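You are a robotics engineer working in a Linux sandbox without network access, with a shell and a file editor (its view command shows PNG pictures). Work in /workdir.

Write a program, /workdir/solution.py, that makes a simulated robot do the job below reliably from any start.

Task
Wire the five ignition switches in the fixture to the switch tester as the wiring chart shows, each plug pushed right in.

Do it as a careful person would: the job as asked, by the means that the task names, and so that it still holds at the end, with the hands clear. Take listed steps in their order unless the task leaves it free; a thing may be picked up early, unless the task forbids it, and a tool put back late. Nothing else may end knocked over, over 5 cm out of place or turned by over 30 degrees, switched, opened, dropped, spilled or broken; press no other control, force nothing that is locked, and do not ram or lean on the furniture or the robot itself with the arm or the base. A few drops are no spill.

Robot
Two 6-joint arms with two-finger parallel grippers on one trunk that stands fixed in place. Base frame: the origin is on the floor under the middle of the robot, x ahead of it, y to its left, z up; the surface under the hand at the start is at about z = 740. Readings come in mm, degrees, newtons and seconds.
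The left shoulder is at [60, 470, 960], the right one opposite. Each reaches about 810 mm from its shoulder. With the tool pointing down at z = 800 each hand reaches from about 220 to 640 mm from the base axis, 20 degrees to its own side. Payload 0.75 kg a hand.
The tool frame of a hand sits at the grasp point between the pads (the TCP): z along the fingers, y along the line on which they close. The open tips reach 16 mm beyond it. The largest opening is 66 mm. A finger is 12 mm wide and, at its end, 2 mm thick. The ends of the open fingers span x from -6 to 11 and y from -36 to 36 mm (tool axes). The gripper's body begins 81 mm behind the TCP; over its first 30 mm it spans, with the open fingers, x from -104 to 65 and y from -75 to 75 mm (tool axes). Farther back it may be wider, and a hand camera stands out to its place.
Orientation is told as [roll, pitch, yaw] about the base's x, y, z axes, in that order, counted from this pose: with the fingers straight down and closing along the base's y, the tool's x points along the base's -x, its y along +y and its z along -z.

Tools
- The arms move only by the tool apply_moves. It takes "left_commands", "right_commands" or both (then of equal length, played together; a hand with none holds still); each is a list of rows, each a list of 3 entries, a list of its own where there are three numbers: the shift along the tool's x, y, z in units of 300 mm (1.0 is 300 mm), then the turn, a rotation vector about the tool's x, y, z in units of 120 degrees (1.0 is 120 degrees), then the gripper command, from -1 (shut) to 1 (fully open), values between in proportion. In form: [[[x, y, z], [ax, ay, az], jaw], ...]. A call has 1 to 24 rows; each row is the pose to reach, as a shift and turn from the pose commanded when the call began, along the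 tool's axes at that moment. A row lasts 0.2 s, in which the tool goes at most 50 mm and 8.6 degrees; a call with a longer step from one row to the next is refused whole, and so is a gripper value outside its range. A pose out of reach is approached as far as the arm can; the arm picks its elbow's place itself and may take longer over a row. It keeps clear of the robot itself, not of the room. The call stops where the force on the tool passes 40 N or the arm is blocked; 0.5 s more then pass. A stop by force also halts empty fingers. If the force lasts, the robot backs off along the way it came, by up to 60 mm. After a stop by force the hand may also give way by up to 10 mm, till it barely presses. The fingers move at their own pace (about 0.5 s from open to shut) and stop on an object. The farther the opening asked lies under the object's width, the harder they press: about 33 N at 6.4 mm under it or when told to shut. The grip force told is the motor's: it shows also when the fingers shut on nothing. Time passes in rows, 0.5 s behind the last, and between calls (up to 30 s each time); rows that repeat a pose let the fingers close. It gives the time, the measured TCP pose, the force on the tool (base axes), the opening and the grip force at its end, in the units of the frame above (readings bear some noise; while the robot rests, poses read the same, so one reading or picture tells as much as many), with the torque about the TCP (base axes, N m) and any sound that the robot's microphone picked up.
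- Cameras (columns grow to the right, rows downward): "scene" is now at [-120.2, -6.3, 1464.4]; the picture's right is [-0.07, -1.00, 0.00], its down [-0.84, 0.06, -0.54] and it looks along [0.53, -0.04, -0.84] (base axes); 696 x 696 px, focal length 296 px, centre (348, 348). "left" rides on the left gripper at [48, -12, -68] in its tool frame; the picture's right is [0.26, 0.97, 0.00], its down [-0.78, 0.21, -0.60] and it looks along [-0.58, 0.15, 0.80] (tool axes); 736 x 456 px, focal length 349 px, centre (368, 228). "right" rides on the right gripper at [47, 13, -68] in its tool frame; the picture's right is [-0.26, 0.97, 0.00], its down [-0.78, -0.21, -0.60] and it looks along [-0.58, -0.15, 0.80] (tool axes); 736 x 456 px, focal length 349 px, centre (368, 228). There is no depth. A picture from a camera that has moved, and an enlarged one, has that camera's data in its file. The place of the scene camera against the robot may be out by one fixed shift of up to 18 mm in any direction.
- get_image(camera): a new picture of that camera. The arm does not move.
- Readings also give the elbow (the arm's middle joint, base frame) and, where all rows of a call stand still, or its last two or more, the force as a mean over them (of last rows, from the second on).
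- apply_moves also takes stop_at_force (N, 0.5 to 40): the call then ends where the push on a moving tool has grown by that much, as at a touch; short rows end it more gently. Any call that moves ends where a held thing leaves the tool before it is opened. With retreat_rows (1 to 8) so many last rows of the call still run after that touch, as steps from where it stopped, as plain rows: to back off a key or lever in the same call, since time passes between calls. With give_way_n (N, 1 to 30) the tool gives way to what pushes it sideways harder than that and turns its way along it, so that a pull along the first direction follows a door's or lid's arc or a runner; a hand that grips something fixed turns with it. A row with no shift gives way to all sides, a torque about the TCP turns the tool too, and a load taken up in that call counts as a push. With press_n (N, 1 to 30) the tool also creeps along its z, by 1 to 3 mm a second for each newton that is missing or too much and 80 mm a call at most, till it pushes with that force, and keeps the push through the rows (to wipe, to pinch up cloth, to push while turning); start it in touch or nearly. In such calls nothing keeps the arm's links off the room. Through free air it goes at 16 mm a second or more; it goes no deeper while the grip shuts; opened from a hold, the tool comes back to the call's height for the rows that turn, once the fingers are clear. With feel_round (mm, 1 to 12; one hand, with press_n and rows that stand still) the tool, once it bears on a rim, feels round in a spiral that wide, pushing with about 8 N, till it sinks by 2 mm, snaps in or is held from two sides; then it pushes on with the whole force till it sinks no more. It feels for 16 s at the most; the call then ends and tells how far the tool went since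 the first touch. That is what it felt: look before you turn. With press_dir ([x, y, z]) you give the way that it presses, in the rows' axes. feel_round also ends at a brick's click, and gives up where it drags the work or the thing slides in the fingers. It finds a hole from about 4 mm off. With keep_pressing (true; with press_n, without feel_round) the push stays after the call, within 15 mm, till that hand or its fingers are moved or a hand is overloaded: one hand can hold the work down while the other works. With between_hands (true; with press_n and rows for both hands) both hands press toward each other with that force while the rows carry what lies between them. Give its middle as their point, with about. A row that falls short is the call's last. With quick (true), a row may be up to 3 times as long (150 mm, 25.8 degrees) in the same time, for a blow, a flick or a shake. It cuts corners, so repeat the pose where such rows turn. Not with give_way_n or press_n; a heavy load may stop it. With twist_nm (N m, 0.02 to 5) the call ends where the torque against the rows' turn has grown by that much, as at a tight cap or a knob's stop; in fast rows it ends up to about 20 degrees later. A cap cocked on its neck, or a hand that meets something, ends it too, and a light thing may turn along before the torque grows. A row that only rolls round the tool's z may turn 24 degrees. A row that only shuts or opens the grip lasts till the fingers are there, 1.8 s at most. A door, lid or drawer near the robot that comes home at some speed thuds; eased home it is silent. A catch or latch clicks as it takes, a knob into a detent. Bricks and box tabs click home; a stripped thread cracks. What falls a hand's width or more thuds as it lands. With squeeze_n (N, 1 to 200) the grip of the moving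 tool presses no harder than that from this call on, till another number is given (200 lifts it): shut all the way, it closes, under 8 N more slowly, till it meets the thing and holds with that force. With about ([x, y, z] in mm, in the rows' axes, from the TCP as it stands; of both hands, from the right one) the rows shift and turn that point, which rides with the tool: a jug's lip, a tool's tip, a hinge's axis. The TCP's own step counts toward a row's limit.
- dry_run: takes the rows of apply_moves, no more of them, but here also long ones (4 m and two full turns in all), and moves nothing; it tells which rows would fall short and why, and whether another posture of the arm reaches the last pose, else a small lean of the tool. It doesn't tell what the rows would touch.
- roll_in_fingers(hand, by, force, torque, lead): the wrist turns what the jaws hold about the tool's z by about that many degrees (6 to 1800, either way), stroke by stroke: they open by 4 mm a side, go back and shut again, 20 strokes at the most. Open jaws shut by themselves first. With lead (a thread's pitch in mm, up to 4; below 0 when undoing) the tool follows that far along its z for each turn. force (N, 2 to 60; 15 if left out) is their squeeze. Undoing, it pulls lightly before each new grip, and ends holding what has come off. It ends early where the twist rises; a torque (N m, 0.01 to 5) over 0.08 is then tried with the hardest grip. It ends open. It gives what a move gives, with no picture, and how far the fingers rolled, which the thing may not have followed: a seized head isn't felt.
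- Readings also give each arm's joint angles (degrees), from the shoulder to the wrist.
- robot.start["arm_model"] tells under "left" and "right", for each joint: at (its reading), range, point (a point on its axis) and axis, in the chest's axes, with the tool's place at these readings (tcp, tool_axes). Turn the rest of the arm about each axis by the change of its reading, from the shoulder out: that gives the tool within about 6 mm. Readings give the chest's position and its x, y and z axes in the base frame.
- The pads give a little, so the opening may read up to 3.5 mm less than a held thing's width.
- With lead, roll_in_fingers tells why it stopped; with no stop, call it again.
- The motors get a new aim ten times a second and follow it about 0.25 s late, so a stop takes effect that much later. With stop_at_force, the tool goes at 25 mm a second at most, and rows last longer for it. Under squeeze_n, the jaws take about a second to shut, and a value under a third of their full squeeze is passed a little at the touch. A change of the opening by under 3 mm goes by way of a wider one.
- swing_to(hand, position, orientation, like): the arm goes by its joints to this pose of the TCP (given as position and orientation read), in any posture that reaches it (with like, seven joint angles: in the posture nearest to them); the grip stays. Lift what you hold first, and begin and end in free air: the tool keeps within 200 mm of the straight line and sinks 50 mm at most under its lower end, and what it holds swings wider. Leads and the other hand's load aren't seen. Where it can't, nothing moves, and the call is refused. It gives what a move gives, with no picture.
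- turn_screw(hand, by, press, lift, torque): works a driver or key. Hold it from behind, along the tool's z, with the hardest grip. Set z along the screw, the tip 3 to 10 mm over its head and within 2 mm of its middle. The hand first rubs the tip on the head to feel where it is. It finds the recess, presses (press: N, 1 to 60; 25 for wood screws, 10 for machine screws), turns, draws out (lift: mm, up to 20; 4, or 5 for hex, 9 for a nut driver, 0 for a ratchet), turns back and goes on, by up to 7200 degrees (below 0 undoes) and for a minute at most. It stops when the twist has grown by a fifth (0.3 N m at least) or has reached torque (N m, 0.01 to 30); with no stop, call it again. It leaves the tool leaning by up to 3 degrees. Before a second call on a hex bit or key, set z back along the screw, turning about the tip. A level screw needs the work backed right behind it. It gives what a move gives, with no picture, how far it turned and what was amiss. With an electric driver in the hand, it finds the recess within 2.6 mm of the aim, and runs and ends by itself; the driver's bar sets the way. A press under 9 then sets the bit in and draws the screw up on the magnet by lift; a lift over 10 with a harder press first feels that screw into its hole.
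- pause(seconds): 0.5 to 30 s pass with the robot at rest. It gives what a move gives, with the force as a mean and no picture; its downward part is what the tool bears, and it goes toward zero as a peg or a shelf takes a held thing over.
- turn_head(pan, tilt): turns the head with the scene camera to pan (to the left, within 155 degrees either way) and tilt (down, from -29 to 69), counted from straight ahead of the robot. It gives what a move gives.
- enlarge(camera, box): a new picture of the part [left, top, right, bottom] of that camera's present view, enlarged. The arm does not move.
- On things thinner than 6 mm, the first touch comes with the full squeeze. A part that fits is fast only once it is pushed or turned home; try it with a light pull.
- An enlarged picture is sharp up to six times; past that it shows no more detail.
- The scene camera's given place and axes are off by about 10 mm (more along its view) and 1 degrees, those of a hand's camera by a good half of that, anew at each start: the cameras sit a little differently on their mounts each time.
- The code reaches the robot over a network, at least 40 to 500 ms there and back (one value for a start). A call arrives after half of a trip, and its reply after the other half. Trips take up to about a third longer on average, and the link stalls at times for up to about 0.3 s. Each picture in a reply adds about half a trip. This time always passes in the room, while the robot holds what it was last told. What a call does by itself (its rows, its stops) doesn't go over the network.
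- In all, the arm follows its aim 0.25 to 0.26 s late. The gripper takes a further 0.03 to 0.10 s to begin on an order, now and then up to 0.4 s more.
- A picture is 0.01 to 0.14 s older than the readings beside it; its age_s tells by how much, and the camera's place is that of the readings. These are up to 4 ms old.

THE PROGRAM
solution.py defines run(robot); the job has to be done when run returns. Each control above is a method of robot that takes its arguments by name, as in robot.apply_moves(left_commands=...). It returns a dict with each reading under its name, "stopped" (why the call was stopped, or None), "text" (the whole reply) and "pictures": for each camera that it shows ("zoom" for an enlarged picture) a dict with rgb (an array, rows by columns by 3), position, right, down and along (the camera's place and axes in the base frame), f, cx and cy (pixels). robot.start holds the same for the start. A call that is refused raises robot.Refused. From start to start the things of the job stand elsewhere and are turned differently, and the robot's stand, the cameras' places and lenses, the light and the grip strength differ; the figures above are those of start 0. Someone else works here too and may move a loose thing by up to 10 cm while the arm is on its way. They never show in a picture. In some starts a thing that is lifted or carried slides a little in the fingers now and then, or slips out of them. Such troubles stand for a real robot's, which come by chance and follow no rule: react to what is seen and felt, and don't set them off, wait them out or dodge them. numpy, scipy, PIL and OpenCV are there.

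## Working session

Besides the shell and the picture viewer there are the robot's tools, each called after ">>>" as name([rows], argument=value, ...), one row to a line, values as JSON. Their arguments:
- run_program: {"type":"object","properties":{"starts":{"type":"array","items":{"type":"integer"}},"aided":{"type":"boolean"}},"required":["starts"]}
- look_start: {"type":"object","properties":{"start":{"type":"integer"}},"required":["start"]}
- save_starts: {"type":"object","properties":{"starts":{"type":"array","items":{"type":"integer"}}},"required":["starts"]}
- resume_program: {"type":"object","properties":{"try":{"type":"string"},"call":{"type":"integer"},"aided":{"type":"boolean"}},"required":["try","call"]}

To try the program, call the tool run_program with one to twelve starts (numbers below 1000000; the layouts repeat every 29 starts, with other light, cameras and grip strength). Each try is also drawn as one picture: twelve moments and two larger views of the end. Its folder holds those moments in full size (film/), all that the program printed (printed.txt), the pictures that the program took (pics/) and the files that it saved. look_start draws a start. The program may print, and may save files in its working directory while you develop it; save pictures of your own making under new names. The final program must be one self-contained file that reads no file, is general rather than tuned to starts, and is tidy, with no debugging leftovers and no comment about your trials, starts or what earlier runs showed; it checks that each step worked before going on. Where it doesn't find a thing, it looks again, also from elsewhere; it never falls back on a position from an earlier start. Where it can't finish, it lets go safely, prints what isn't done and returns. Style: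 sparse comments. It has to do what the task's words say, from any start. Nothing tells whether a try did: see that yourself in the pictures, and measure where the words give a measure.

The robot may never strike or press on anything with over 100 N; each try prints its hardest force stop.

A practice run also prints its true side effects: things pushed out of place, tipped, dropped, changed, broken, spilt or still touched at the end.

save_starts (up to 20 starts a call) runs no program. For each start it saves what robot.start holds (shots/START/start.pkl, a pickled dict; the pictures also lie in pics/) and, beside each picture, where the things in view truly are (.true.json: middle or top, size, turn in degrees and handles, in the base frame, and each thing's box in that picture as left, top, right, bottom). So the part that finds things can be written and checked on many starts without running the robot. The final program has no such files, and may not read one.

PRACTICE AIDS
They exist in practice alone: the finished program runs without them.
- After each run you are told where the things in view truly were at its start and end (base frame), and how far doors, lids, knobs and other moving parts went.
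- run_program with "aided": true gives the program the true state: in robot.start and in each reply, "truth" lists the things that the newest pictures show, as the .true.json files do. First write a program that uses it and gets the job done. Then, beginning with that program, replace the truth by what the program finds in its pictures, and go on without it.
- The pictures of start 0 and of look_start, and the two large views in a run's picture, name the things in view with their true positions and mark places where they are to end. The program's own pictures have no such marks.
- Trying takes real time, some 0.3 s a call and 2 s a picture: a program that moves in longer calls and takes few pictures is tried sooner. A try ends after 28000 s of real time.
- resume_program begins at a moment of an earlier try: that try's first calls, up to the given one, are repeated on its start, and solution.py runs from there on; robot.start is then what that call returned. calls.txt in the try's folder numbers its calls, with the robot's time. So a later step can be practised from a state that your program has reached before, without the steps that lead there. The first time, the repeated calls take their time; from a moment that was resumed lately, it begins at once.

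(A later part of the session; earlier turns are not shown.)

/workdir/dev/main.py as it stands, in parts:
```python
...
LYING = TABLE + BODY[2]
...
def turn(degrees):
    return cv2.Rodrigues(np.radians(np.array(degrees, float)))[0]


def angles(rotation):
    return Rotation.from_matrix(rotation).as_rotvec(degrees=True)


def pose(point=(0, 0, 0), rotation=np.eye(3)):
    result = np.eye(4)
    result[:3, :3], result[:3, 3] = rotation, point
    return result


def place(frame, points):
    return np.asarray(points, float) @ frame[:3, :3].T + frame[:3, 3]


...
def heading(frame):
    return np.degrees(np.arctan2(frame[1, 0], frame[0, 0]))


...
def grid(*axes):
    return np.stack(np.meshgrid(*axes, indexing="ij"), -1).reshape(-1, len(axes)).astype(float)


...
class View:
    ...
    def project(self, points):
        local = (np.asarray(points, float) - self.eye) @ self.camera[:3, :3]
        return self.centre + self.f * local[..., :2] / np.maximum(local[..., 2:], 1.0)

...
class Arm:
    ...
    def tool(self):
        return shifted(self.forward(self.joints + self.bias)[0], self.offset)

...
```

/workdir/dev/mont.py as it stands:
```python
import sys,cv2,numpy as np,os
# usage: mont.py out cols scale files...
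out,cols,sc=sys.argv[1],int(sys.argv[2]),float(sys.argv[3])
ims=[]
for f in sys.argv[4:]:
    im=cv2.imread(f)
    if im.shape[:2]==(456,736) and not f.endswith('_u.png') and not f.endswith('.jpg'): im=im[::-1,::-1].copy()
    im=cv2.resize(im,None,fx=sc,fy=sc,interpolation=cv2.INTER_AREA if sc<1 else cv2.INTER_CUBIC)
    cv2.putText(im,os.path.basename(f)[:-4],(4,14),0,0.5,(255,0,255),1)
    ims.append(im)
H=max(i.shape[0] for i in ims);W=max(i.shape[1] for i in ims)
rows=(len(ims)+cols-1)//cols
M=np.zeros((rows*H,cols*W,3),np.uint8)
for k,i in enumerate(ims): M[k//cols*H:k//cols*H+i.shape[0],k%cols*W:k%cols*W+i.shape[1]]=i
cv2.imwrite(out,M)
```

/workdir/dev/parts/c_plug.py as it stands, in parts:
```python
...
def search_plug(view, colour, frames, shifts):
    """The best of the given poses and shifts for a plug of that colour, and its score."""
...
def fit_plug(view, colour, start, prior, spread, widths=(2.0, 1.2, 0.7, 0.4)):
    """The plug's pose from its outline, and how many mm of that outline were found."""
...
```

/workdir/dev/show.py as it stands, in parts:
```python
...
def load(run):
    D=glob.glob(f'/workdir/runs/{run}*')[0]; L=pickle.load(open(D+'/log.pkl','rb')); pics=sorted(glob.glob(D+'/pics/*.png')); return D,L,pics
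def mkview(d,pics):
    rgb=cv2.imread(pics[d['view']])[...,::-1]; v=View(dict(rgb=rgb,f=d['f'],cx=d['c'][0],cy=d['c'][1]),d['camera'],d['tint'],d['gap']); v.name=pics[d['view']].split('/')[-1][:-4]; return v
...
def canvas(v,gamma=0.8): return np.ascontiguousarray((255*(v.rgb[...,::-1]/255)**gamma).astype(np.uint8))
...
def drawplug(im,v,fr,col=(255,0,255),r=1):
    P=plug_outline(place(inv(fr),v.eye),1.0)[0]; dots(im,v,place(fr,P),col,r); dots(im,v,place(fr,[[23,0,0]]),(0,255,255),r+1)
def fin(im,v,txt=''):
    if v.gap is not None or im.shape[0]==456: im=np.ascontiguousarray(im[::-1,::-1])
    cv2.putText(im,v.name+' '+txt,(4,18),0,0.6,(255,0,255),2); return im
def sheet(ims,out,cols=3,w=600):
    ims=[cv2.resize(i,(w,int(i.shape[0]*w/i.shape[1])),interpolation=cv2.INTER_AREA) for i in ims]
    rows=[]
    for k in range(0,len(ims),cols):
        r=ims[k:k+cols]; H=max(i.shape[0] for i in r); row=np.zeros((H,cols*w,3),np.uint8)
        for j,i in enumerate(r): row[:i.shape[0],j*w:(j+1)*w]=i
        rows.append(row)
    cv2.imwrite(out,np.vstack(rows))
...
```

```bash
cd /workdir/dev; cat > h8.py <<'EOF'
from show import *
import sys,time
def lying(view,colour,tool,plug,reach):
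    back=inv(tool)
    steps=np.arange(-1,1.01,1/14)*reach
    frames=[back@plug@pose([0,0,up],turn(yaw*Z)) for yaw in (-24,-12,0,12,24) for up in (-8,0,8,18)]
    score,frame=search_plug(view,colour,frames,grid(steps,steps,[0])@back[:3,:3].T)
    ray=frame[:3,3]-view.eye
    level=pose(view.eye+ray*(plug[2,3]-place(tool,view.eye)[2])/(tool[2,:3]@ray),frame[:3,:3])
    fits=[fit_plug(view,colour,start@pose(rotation=turn(roll*X)),level,[8,8,3,15,4,10]) for start in (level,frame) for roll in (0,-25,25)]
    return score,fits
ims=[]
for run in ('011_start0','011_start1','011_start4'):
    D,L,pics=load(run); tool=None
    for name,a,k,r,t in L:
        if name=='play': tool=r['tool']
        if name=='fit_plug' and 'zoom' not in pics[a[0]['view']]:
            v=mkview(a[0],pics); w=tool@a[2]; plug=pose([*w[:2,3],LYING],turn(heading(w)*Z)); t0=time.time()
            score,fits=lying(v,a[1],tool,plug,12)
            f,n=max(fits,key=lambda x:x[1]); w=tool@f
            print(run[-1],v.name[:3],a[1][:3],f'{score:.2f}',[int(x[1]) for x in fits],'z',[round(float((tool@x[0])[2,3]-LYING)) for x in fits],np.round(angles(turn(-heading(w)*Z)@w[:3,:3])[:2]),f'{time.time()-t0:.1f}s')
            if n<60 or abs(w[2,3]-LYING)>4:
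                im=canvas(v); drawplug(im,v,f,r=0); u=np.clip(v.project(f[:3,3]).astype(int),[90,70],[646,386]); ims.append(fin(cv2.resize(im[u[1]-70:u[1]+70,u[0]-90:u[0]+90],None,fx=2,fy=2),v,f'{n:.0f} {w[2,3]-LYING:.0f}'))
sheet(ims,'/workdir/view/a.png',5,360)
EOF
python h8.py
```

```text
0 035 yel 1.00 [68, 41, 73, 68, 41, 73] z [3, 10, 2, 3, 10, 2] [-0.  2.] 1.3s
0 037 yel 1.00 [66, 36, 65, 66, 36, 65] z [5, 13, 5, 5, 13, 5] [2. 3.] 1.3s
0 055 whi 0.97 [72, 71, 74, 72, 71, 74] z [3, 2, 3, 3, 1, 2] [3. 2.] 1.4s
0 057 whi 0.98 [72, 59, 71, 72, 59, 71] z [3, 3, 3, 3, 3, 3] [0. 2.] 1.4s
0 080 red 1.00 [65, 65, 49, 65, 65, 52] z [-2, -2, 2, -2, -2, 1] [-2.  0.] 1.3s
0 082 red 1.00 [60, 60, 49, 60, 60, 49] z [5, 5, 7, 5, 5, 7] [-1.  0.] 1.3s
0 108 red 1.00 [61, 55, 59, 61, 55, 59] z [0, 1, 0, 0, 1, 0] [1. 2.] 1.3s
0 110 red 1.00 [62, 42, 62, 62, 42, 62] z [3, 2, 3, 3, 2, 3] [0. 1.] 1.4s
0 134 blu 0.99 [65, 65, 61, 65, 65, 61] z [0, 0, -1, 0, 0, -1] [-2.  3.] 1.3s
0 136 blu 1.00 [60, 60, 38, 60, 60, 38] z [3, 3, 4, 3, 3, 4] [-0.  2.] 1.4s
0 160 blu 1.00 [63, 64, 62, 63, 64, 62] z [1, 1, 1, 1, 1, 1] [0. 1.] 1.4s
0 163 blu 1.00 [59, 40, 59, 59, 40, 59] z [4, 2, 4, 4, 2, 4] [0. 1.] 1.4s
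0 192 whi 0.75 [48, 42, 32, 47, 42, 29] z [-15, -10, -5, -6, -8, -2] [  2. -14.] 1.4s
0 200 gre 1.00 [67, 67, 62, 67, 67, 62] z [-3, -3, -2, -3, -3, -2] [-1. -1.] 1.4s
0 202 gre 1.00 [55, 56, 46, 55, 56, 46] z [4, 4, 0, 4, 4, 0] [-2.  0.] 1.4s
0 228 gre 1.00 [61, 61, 61, 62, 46, 62] z [0, 0, 0, 0, 1, 0] [1. 2.] 1.4s
0 230 gre 0.99 [62, 33, 63, 63, 35, 63] z [4, -1, 4, 4, 0, 4] [0. 1.] 1.4s
0 253 yel 1.00 [61, 44, 62, 61, 44, 62] z [0, 0, 0, 0, 0, 0] [2. 2.] 1.4s
0 255 yel 1.00 [59, 36, 59, 59, 36, 59] z [3, 4, 3, 3, 4, 3] [0. 1.] 1.4s
0 287 yel 0.82 [29, 33, 23, 29, 34, 29] z [-8, -3, -13, -8, -7, -9] [-18.   1.] 1.4s
0 294 yel 0.81 [34, 35, 29, 33, 33, 28] z [-8, -9, -7, -8, -9, -9] [-16.   1.] 1.4s
0 301 yel 0.81 [30, 29, 26, 29, 28, 29] z [-8, -8, -11, -8, -8, -7] [-14.   3.] 1.3s
0 307 whi 0.77 [45, 58, 54, 47, 57, 34] z [-3, -1, 3, -1, -1, 13] [-43.   2.] 1.4s
0 309 whi 0.70 [20, 34, 38, 19, 46, 48] z [15, 16, 16, 29, 17, 17] [36.  2.] 1.3s
0 316 yel 0.93 [43, 43, 36, 43, 43, 36] z [-2, -2, 1, -2, -2, 1] [-4.  2.] 1.3s
0 318 yel 0.95 [45, 45, 25, 45, 45, 25] z [4, 4, 6, 4, 4, 6] [-3.  1.] 1.4s
0 333 whi 0.88 [30, 76, 76, 29, 76, 76] z [23, 6, 5, 23, 6, 5] [-52.   2.] 1.4s
0 339 yel 0.85 [53, 52, 49, 53, 52, 49] z [-4, -4, -1, -4, -4, -1] [-1.  0.] 1.4s
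0 341 yel 0.85 [51, 51, 41, 51, 51, 41] z [0, 0, 4, 0, 0, 4] [-3. -7.] 1.4s
0 365 whi 0.83 [51, 48, 48, 51, 47, 48] z [5, 6, 7, 5, 6, 7] [-41.   6.] 1.3s
0 367 whi 0.74 [53, 55, 37, 53, 54, 41] z [5, 14, 8, 5, 14, 6] [-42.   6.] 1.4s
0 378 whi 0.84 [63, 63, 27, 63, 63, 27] z [4, 6, 5, 4, 6, 5] [-37.   4.] 1.4s
0 380 whi 0.73 [49, 54, 25, 44, 54, 23] z [11, 13, 16, 8, 13, 19] [-40.   6.] 1.4s
0 387 whi 0.81 [62, 62, 26, 62, 62, 26] z [5, 6, 6, 5, 6, 6] [-38.   4.] 1.4s
0 389 whi 0.80 [49, 62, 32, 48, 61, 36] z [4, 10, 9, 4, 10, 6] [-40.   6.] 1.4s
0 403 whi 0.63 [32, 23, 27, 23, 22, 32] z [-4, -10, -4, -5, -3, -22] [ 0. -5.] 1.3s
1 035 whi 0.91 [71, 71, 71, 71, 71, 71] z [2, 2, 2, 2, 2, 2] [1. 1.] 1.3s
1 037 whi 1.00 [71, 52, 71, 71, 56, 71] z [3, 1, 3, 3, 0, 3] [1. 1.] 1.4s
1 055 blu 0.98 [68, 62, 66, 68, 62, 66] z [-3, -3, -3, -3, -3, -3] [ 2. -2.] 1.3s
1 057 blu 1.00 [57, 58, 58, 57, 58, 58] z [3, 3, 4, 3, 3, 4] [1. 0.] 1.3s
1 084 blu 1.00 [64, 63, 64, 64, 63, 64] z [2, 1, 1, 2, 1, 1] [0. 2.] 1.3s
1 086 blu 1.00 [65, 46, 65, 65, 46, 65] z [3, 1, 3, 3, 1, 3] [0. 2.] 1.4s
1 113 red 1.00 [66, 60, 66, 66, 60, 66] z [-1, 0, -1, -1, 0, -1] [ 1. -1.] 1.3s
1 115 red 1.00 [57, 39, 57, 57, 39, 57] z [3, 2, 3, 3, 2, 3] [-0.  1.] 1.4s
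1 141 red 1.00 [63, 63, 53, 63, 63, 53] z [-1, -1, 1, -1, -1, 1] [-2.  1.] 1.4s
1 143 red 1.00 [63, 63, 38, 63, 63, 38] z [3, 3, 6, 3, 3, 6] [-1.  0.] 1.4s
1 173 gre 1.00 [61, 62, 62, 61, 62, 62] z [1, 1, 1, 1, 1, 1] [-3.  3.] 1.3s
1 175 gre 1.00 [60, 40, 59, 60, 40, 59] z [4, 0, 4, 4, 0, 4] [0. 2.] 1.4s
1 205 gre 1.00 [59, 59, 59, 59, 59, 59] z [-2, -2, -3, -2, -2, -3] [-2. -1.] 1.3s
1 207 gre 1.00 [60, 60, 33, 60, 60, 33] z [5, 5, 0, 5, 5, 0] [-1.  1.] 1.3s
1 231 whi 0.97 [63, 64, 58, 63, 64, 58] z [0, 0, 0, 0, 0, 0] [-1. -1.] 1.4s
1 233 whi 0.97 [65, 66, 38, 65, 66, 38] z [4, 4, 0, 4, 4, 0] [-0.  0.] 1.4s
1 272 whi 0.95 [66, 55, 64, 66, 55, 64] z [0, 1, 0, 0, 1, 0] [ 2. -4.] 1.4s
1 274 whi 0.92 [64, 45, 65, 65, 47, 64] z [5, 4, 5, 5, 4, 5] [ 0. -2.] 1.3s
1 297 whi 0.97 [73, 73, 70, 73, 73, 75] z [3, 3, 2, 3, 3, 3] [75. -6.] 1.3s
1 299 whi 0.93 [53, 57, 35, 57, 57, 34] z [3, 4, 2, 4, 4, 3] [-16.  -6.] 1.5s
4 036 yel 1.00 [59, 66, 62, 59, 66, 64] z [1, -1, -2, 1, -1, -2] [-6.  2.] 1.4s
4 038 yel 1.00 [61, 62, 52, 61, 62, 52] z [2, 1, 0, 2, 1, 0] [-4.  2.] 1.4s
4 067 yel 1.00 [62, 58, 62, 62, 58, 62] z [-1, -1, -1, -1, -1, -1] [2. 2.] 1.3s
4 069 yel 1.00 [64, 45, 64, 64, 45, 64] z [3, 2, 3, 3, 2, 3] [1. 1.] 1.3s
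4 096 blu 1.00 [65, 65, 59, 65, 65, 59] z [0, 0, 1, 0, 0, 1] [-2.  1.] 1.4s
4 098 blu 1.00 [63, 63, 39, 63, 63, 39] z [3, 3, 4, 3, 3, 4] [-1.  1.] 1.4s
4 129 blu 1.00 [66, 61, 66, 66, 61, 66] z [0, -1, 0, 0, -1, 0] [ 1. -0.] 1.4s
4 131 blu 1.00 [60, 42, 60, 60, 42, 60] z [5, 3, 5, 5, 3, 5] [-0.  2.] 1.4s
4 157 red 1.00 [64, 58, 64, 64, 58, 64] z [0, 1, 0, 0, 1, 0] [1. 2.] 1.3s
4 160 red 1.00 [66, 43, 66, 66, 43, 66] z [3, 2, 3, 3, 2, 3] [0. 1.] 1.4s
4 185 red 1.00 [65, 65, 46, 65, 65, 46] z [-1, -2, 3, -1, -2, 3] [-1. -1.] 1.4s
4 188 red 1.00 [63, 63, 43, 63, 63, 43] z [4, 4, 5, 4, 4, 5] [-0. -0.] 1.4s
4 212 whi 0.98 [69, 69, 56, 69, 69, 56] z [2, 2, 1, 2, 2, 1] [-1. -1.] 1.4s
4 214 whi 0.98 [73, 74, 47, 73, 74, 47] z [4, 4, 4, 4, 4, 4] [-0.  1.] 1.4s
4 229 gre 1.00 [63, 63, 63, 62, 62, 65] z [-1, -1, -1, -1, -1, -1] [-2.  0.] 1.3s
4 231 gre 1.00 [64, 64, 34, 66, 66, 38] z [4, 4, 1, 4, 4, 1] [-0.  0.] 1.4s
4 256 gre 1.00 [61, 61, 61, 61, 60, 61] z [1, 0, 1, 1, 0, 1] [1. 3.] 1.4s
4 258 gre 1.00 [61, 37, 61, 61, 37, 61] z [4, 2, 4, 4, 2, 4] [0. 2.] 1.4s
4 281 whi 0.97 [73, 73, 58, 73, 73, 58] z [2, 2, 2, 2, 2, 2] [-1.  1.] 1.4s
4 283 whi 1.00 [72, 73, 46, 73, 73, 49] z [4, 4, 4, 4, 4, 3] [-0.  2.] 1.4s
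4 323 whi 1.00 [73, 66, 73, 72, 67, 74] z [2, 2, 2, 2, 2, 2] [1. 1.] 1.4s
4 326 whi 1.00 [73, 51, 73, 74, 53, 74] z [3, 1, 3, 3, 1, 3] [0. 1.] 1.4s
```

View /workdir/view/a.png

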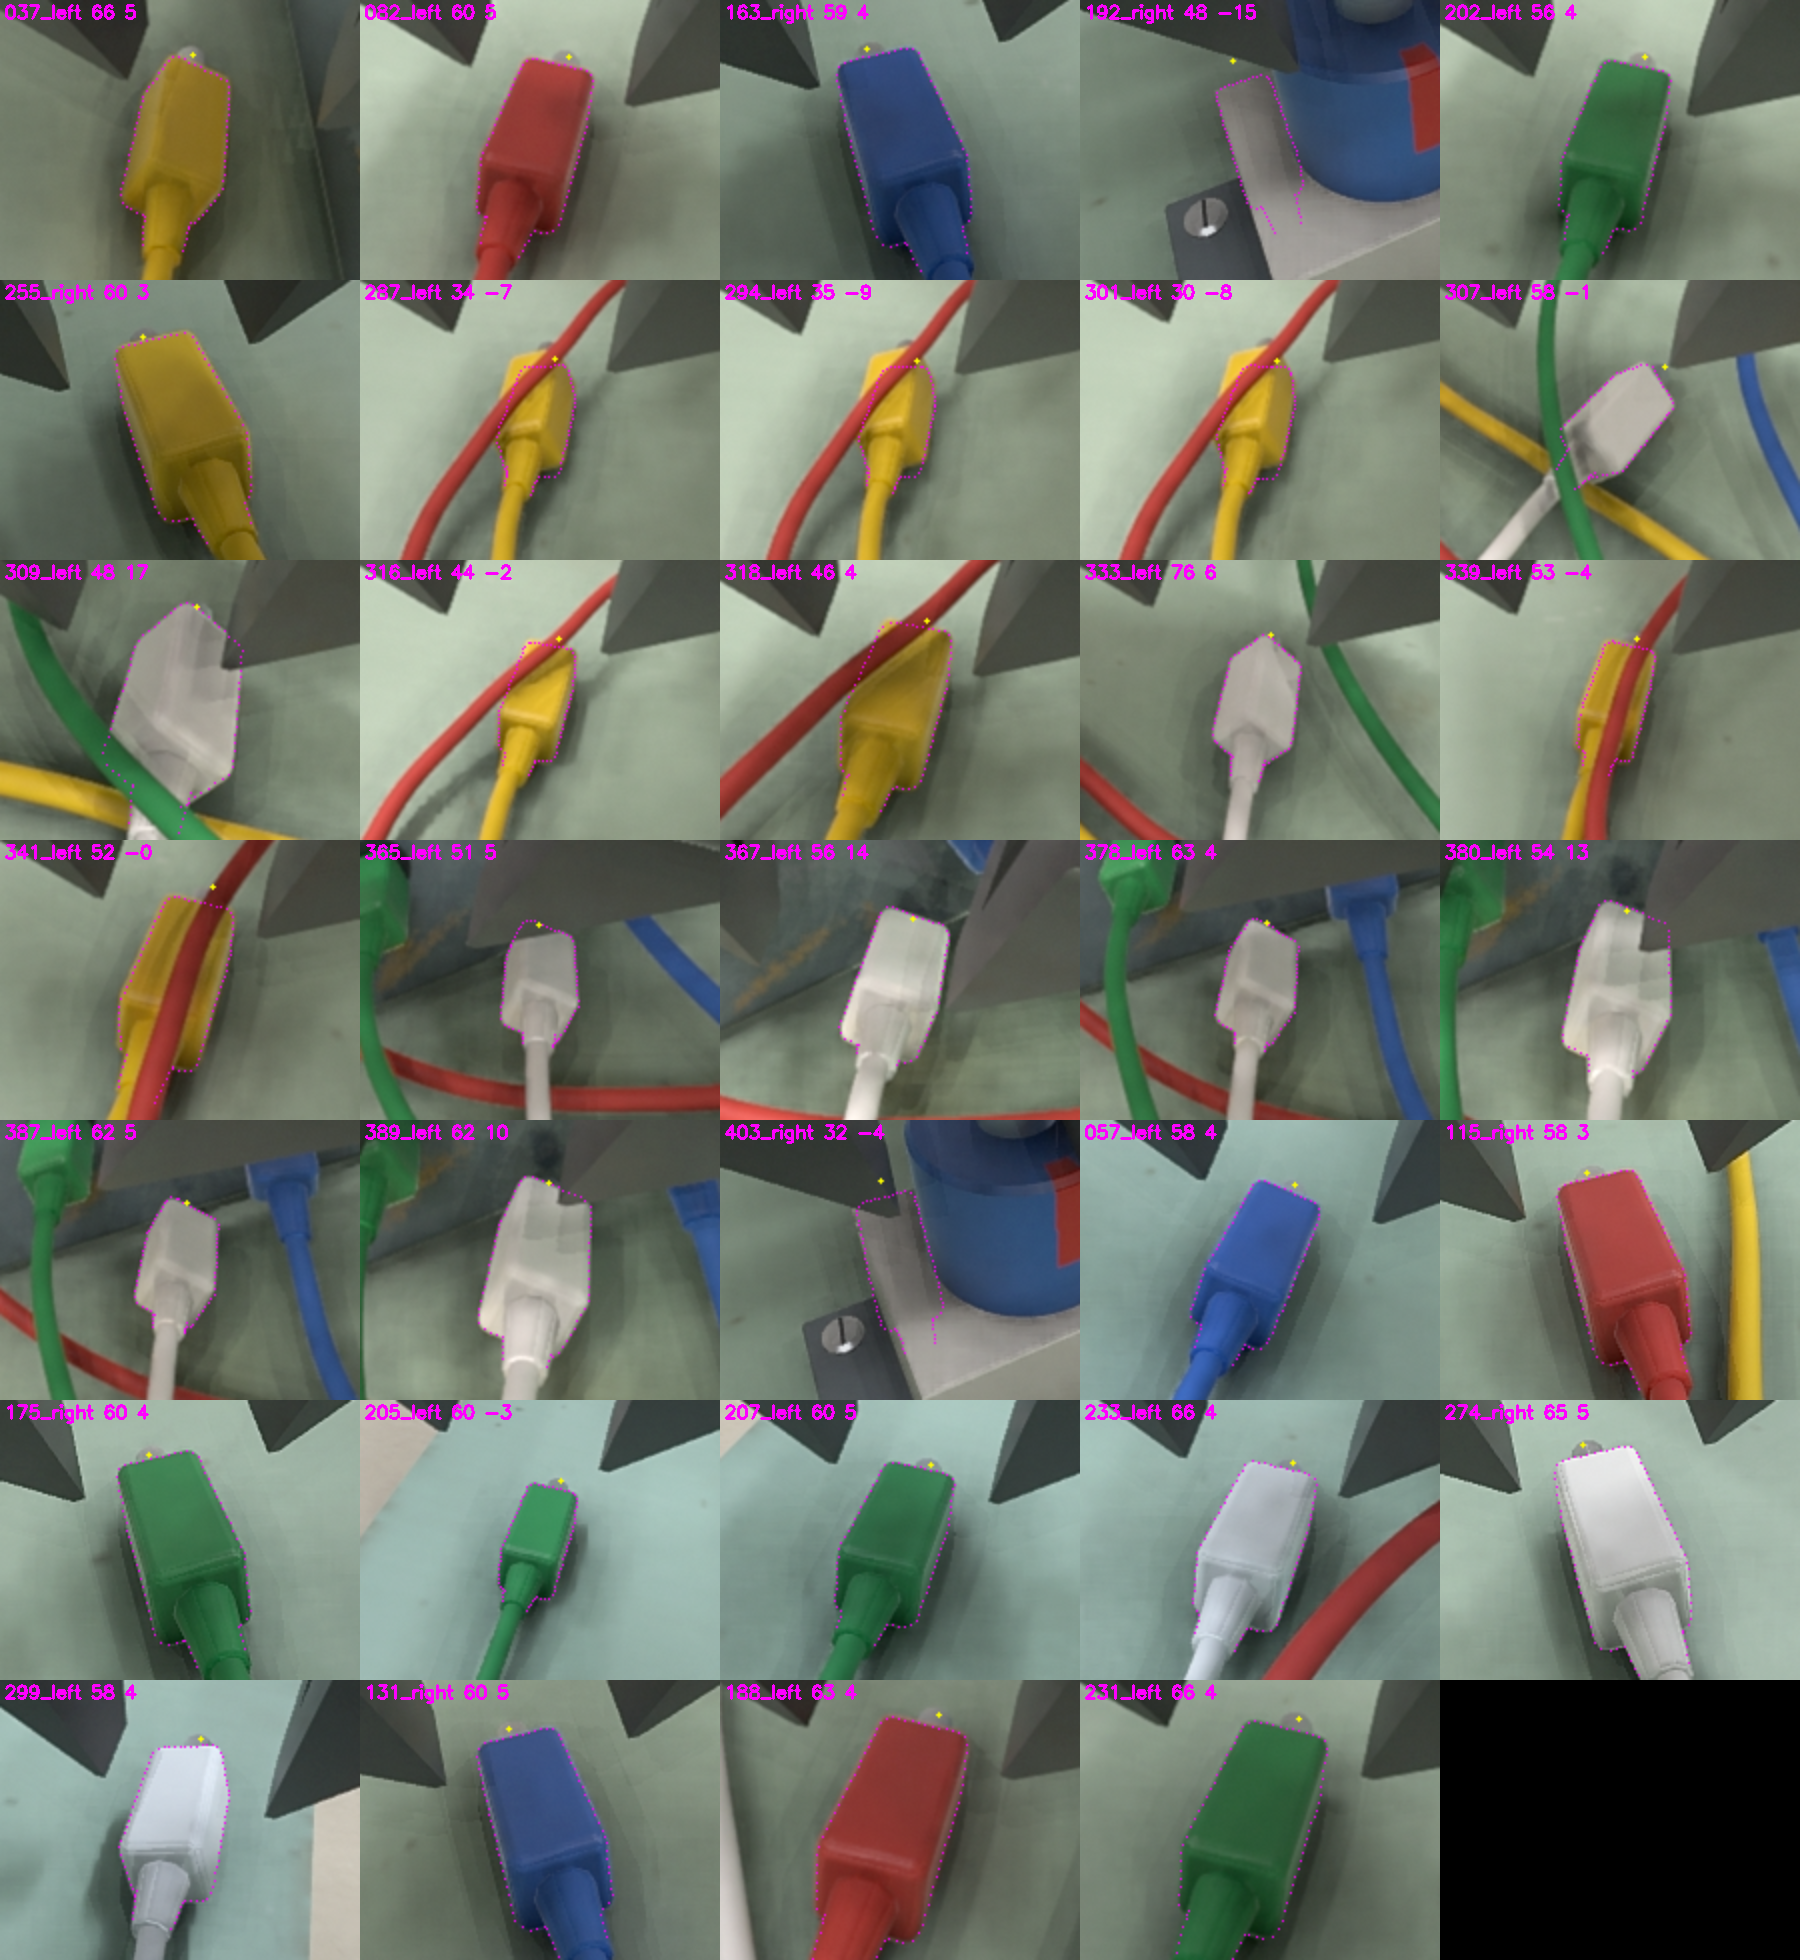

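```bash
cd /workdir/dev; python - <<'EOF'
import json,numpy as np,collections
P=[];names=collections.defaultdict(list)
for s in range(29):
    T=json.load(open(f'/workdir/shots/{s}/pics/000_scene.true.json'))['things']
    for x in T:
        names[x['name']].append(x.get('centre',x.get('top')))
        if x['name'].endswith('plug'): P.append(x['centre'])
P=np.array(P); 
for m in (P[:,1]>0,P[:,1]<0): print(np.percentile(P[m],[0,5,50,95,100],axis=0)[:,:2].T.round().tolist())
for n,v in names.items():
    v=np.array(v); print(n,len(v),v.min(0).round().tolist(),v.max(0).round().tolist())
EOF
python mont.py ../view/a.png 4 0.6 $(for s in 3 5 6 7 12 15 18 23; do echo ../shots/$s/pics/000_scene.png; done)
```

```text
[[223.0, 254.0, 384.0, 475.0, 521.0], [64.0, 110.0, 250.0, 373.0, 446.0]]
[[221.0, 274.0, 383.0, 492.0, 517.0], [-471.0, -414.0, -287.0, -164.0, -62.0]]
red lead 29 [300.0, -166.0, 743.0] [455.0, 70.0, 744.0]
red plug 58 [262.0, -434.0, 746.0] [507.0, 342.0, 748.0]
yellow lead 29 [353.0, -203.0, 743.0] [490.0, 96.0, 745.0]
yellow plug 58 [298.0, -471.0, 746.0] [517.0, 368.0, 750.0]
green lead 29 [251.0, -181.0, 743.0] [375.0, 106.0, 744.0]
green plug 58 [227.0, -451.0, 746.0] [413.0, 376.0, 749.0]
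blue lead 29 [322.0, -56.0, 743.0] [502.0, 192.0, 744.0]
blue plug 58 [271.0, -328.0, 746.0] [521.0, 446.0, 747.0]
white lead 29 [224.0, -95.0, 743.0] [442.0, 113.0, 745.0]
white plug 58 [221.0, -367.0, 746.0] [463.0, 381.0, 747.0]
switch tester 13 [538.0, -180.0, 797.0] [588.0, -80.0, 797.0]
switch fixture 16 [498.0, 64.0, 797.0] [576.0, 224.0, 797.0]
```

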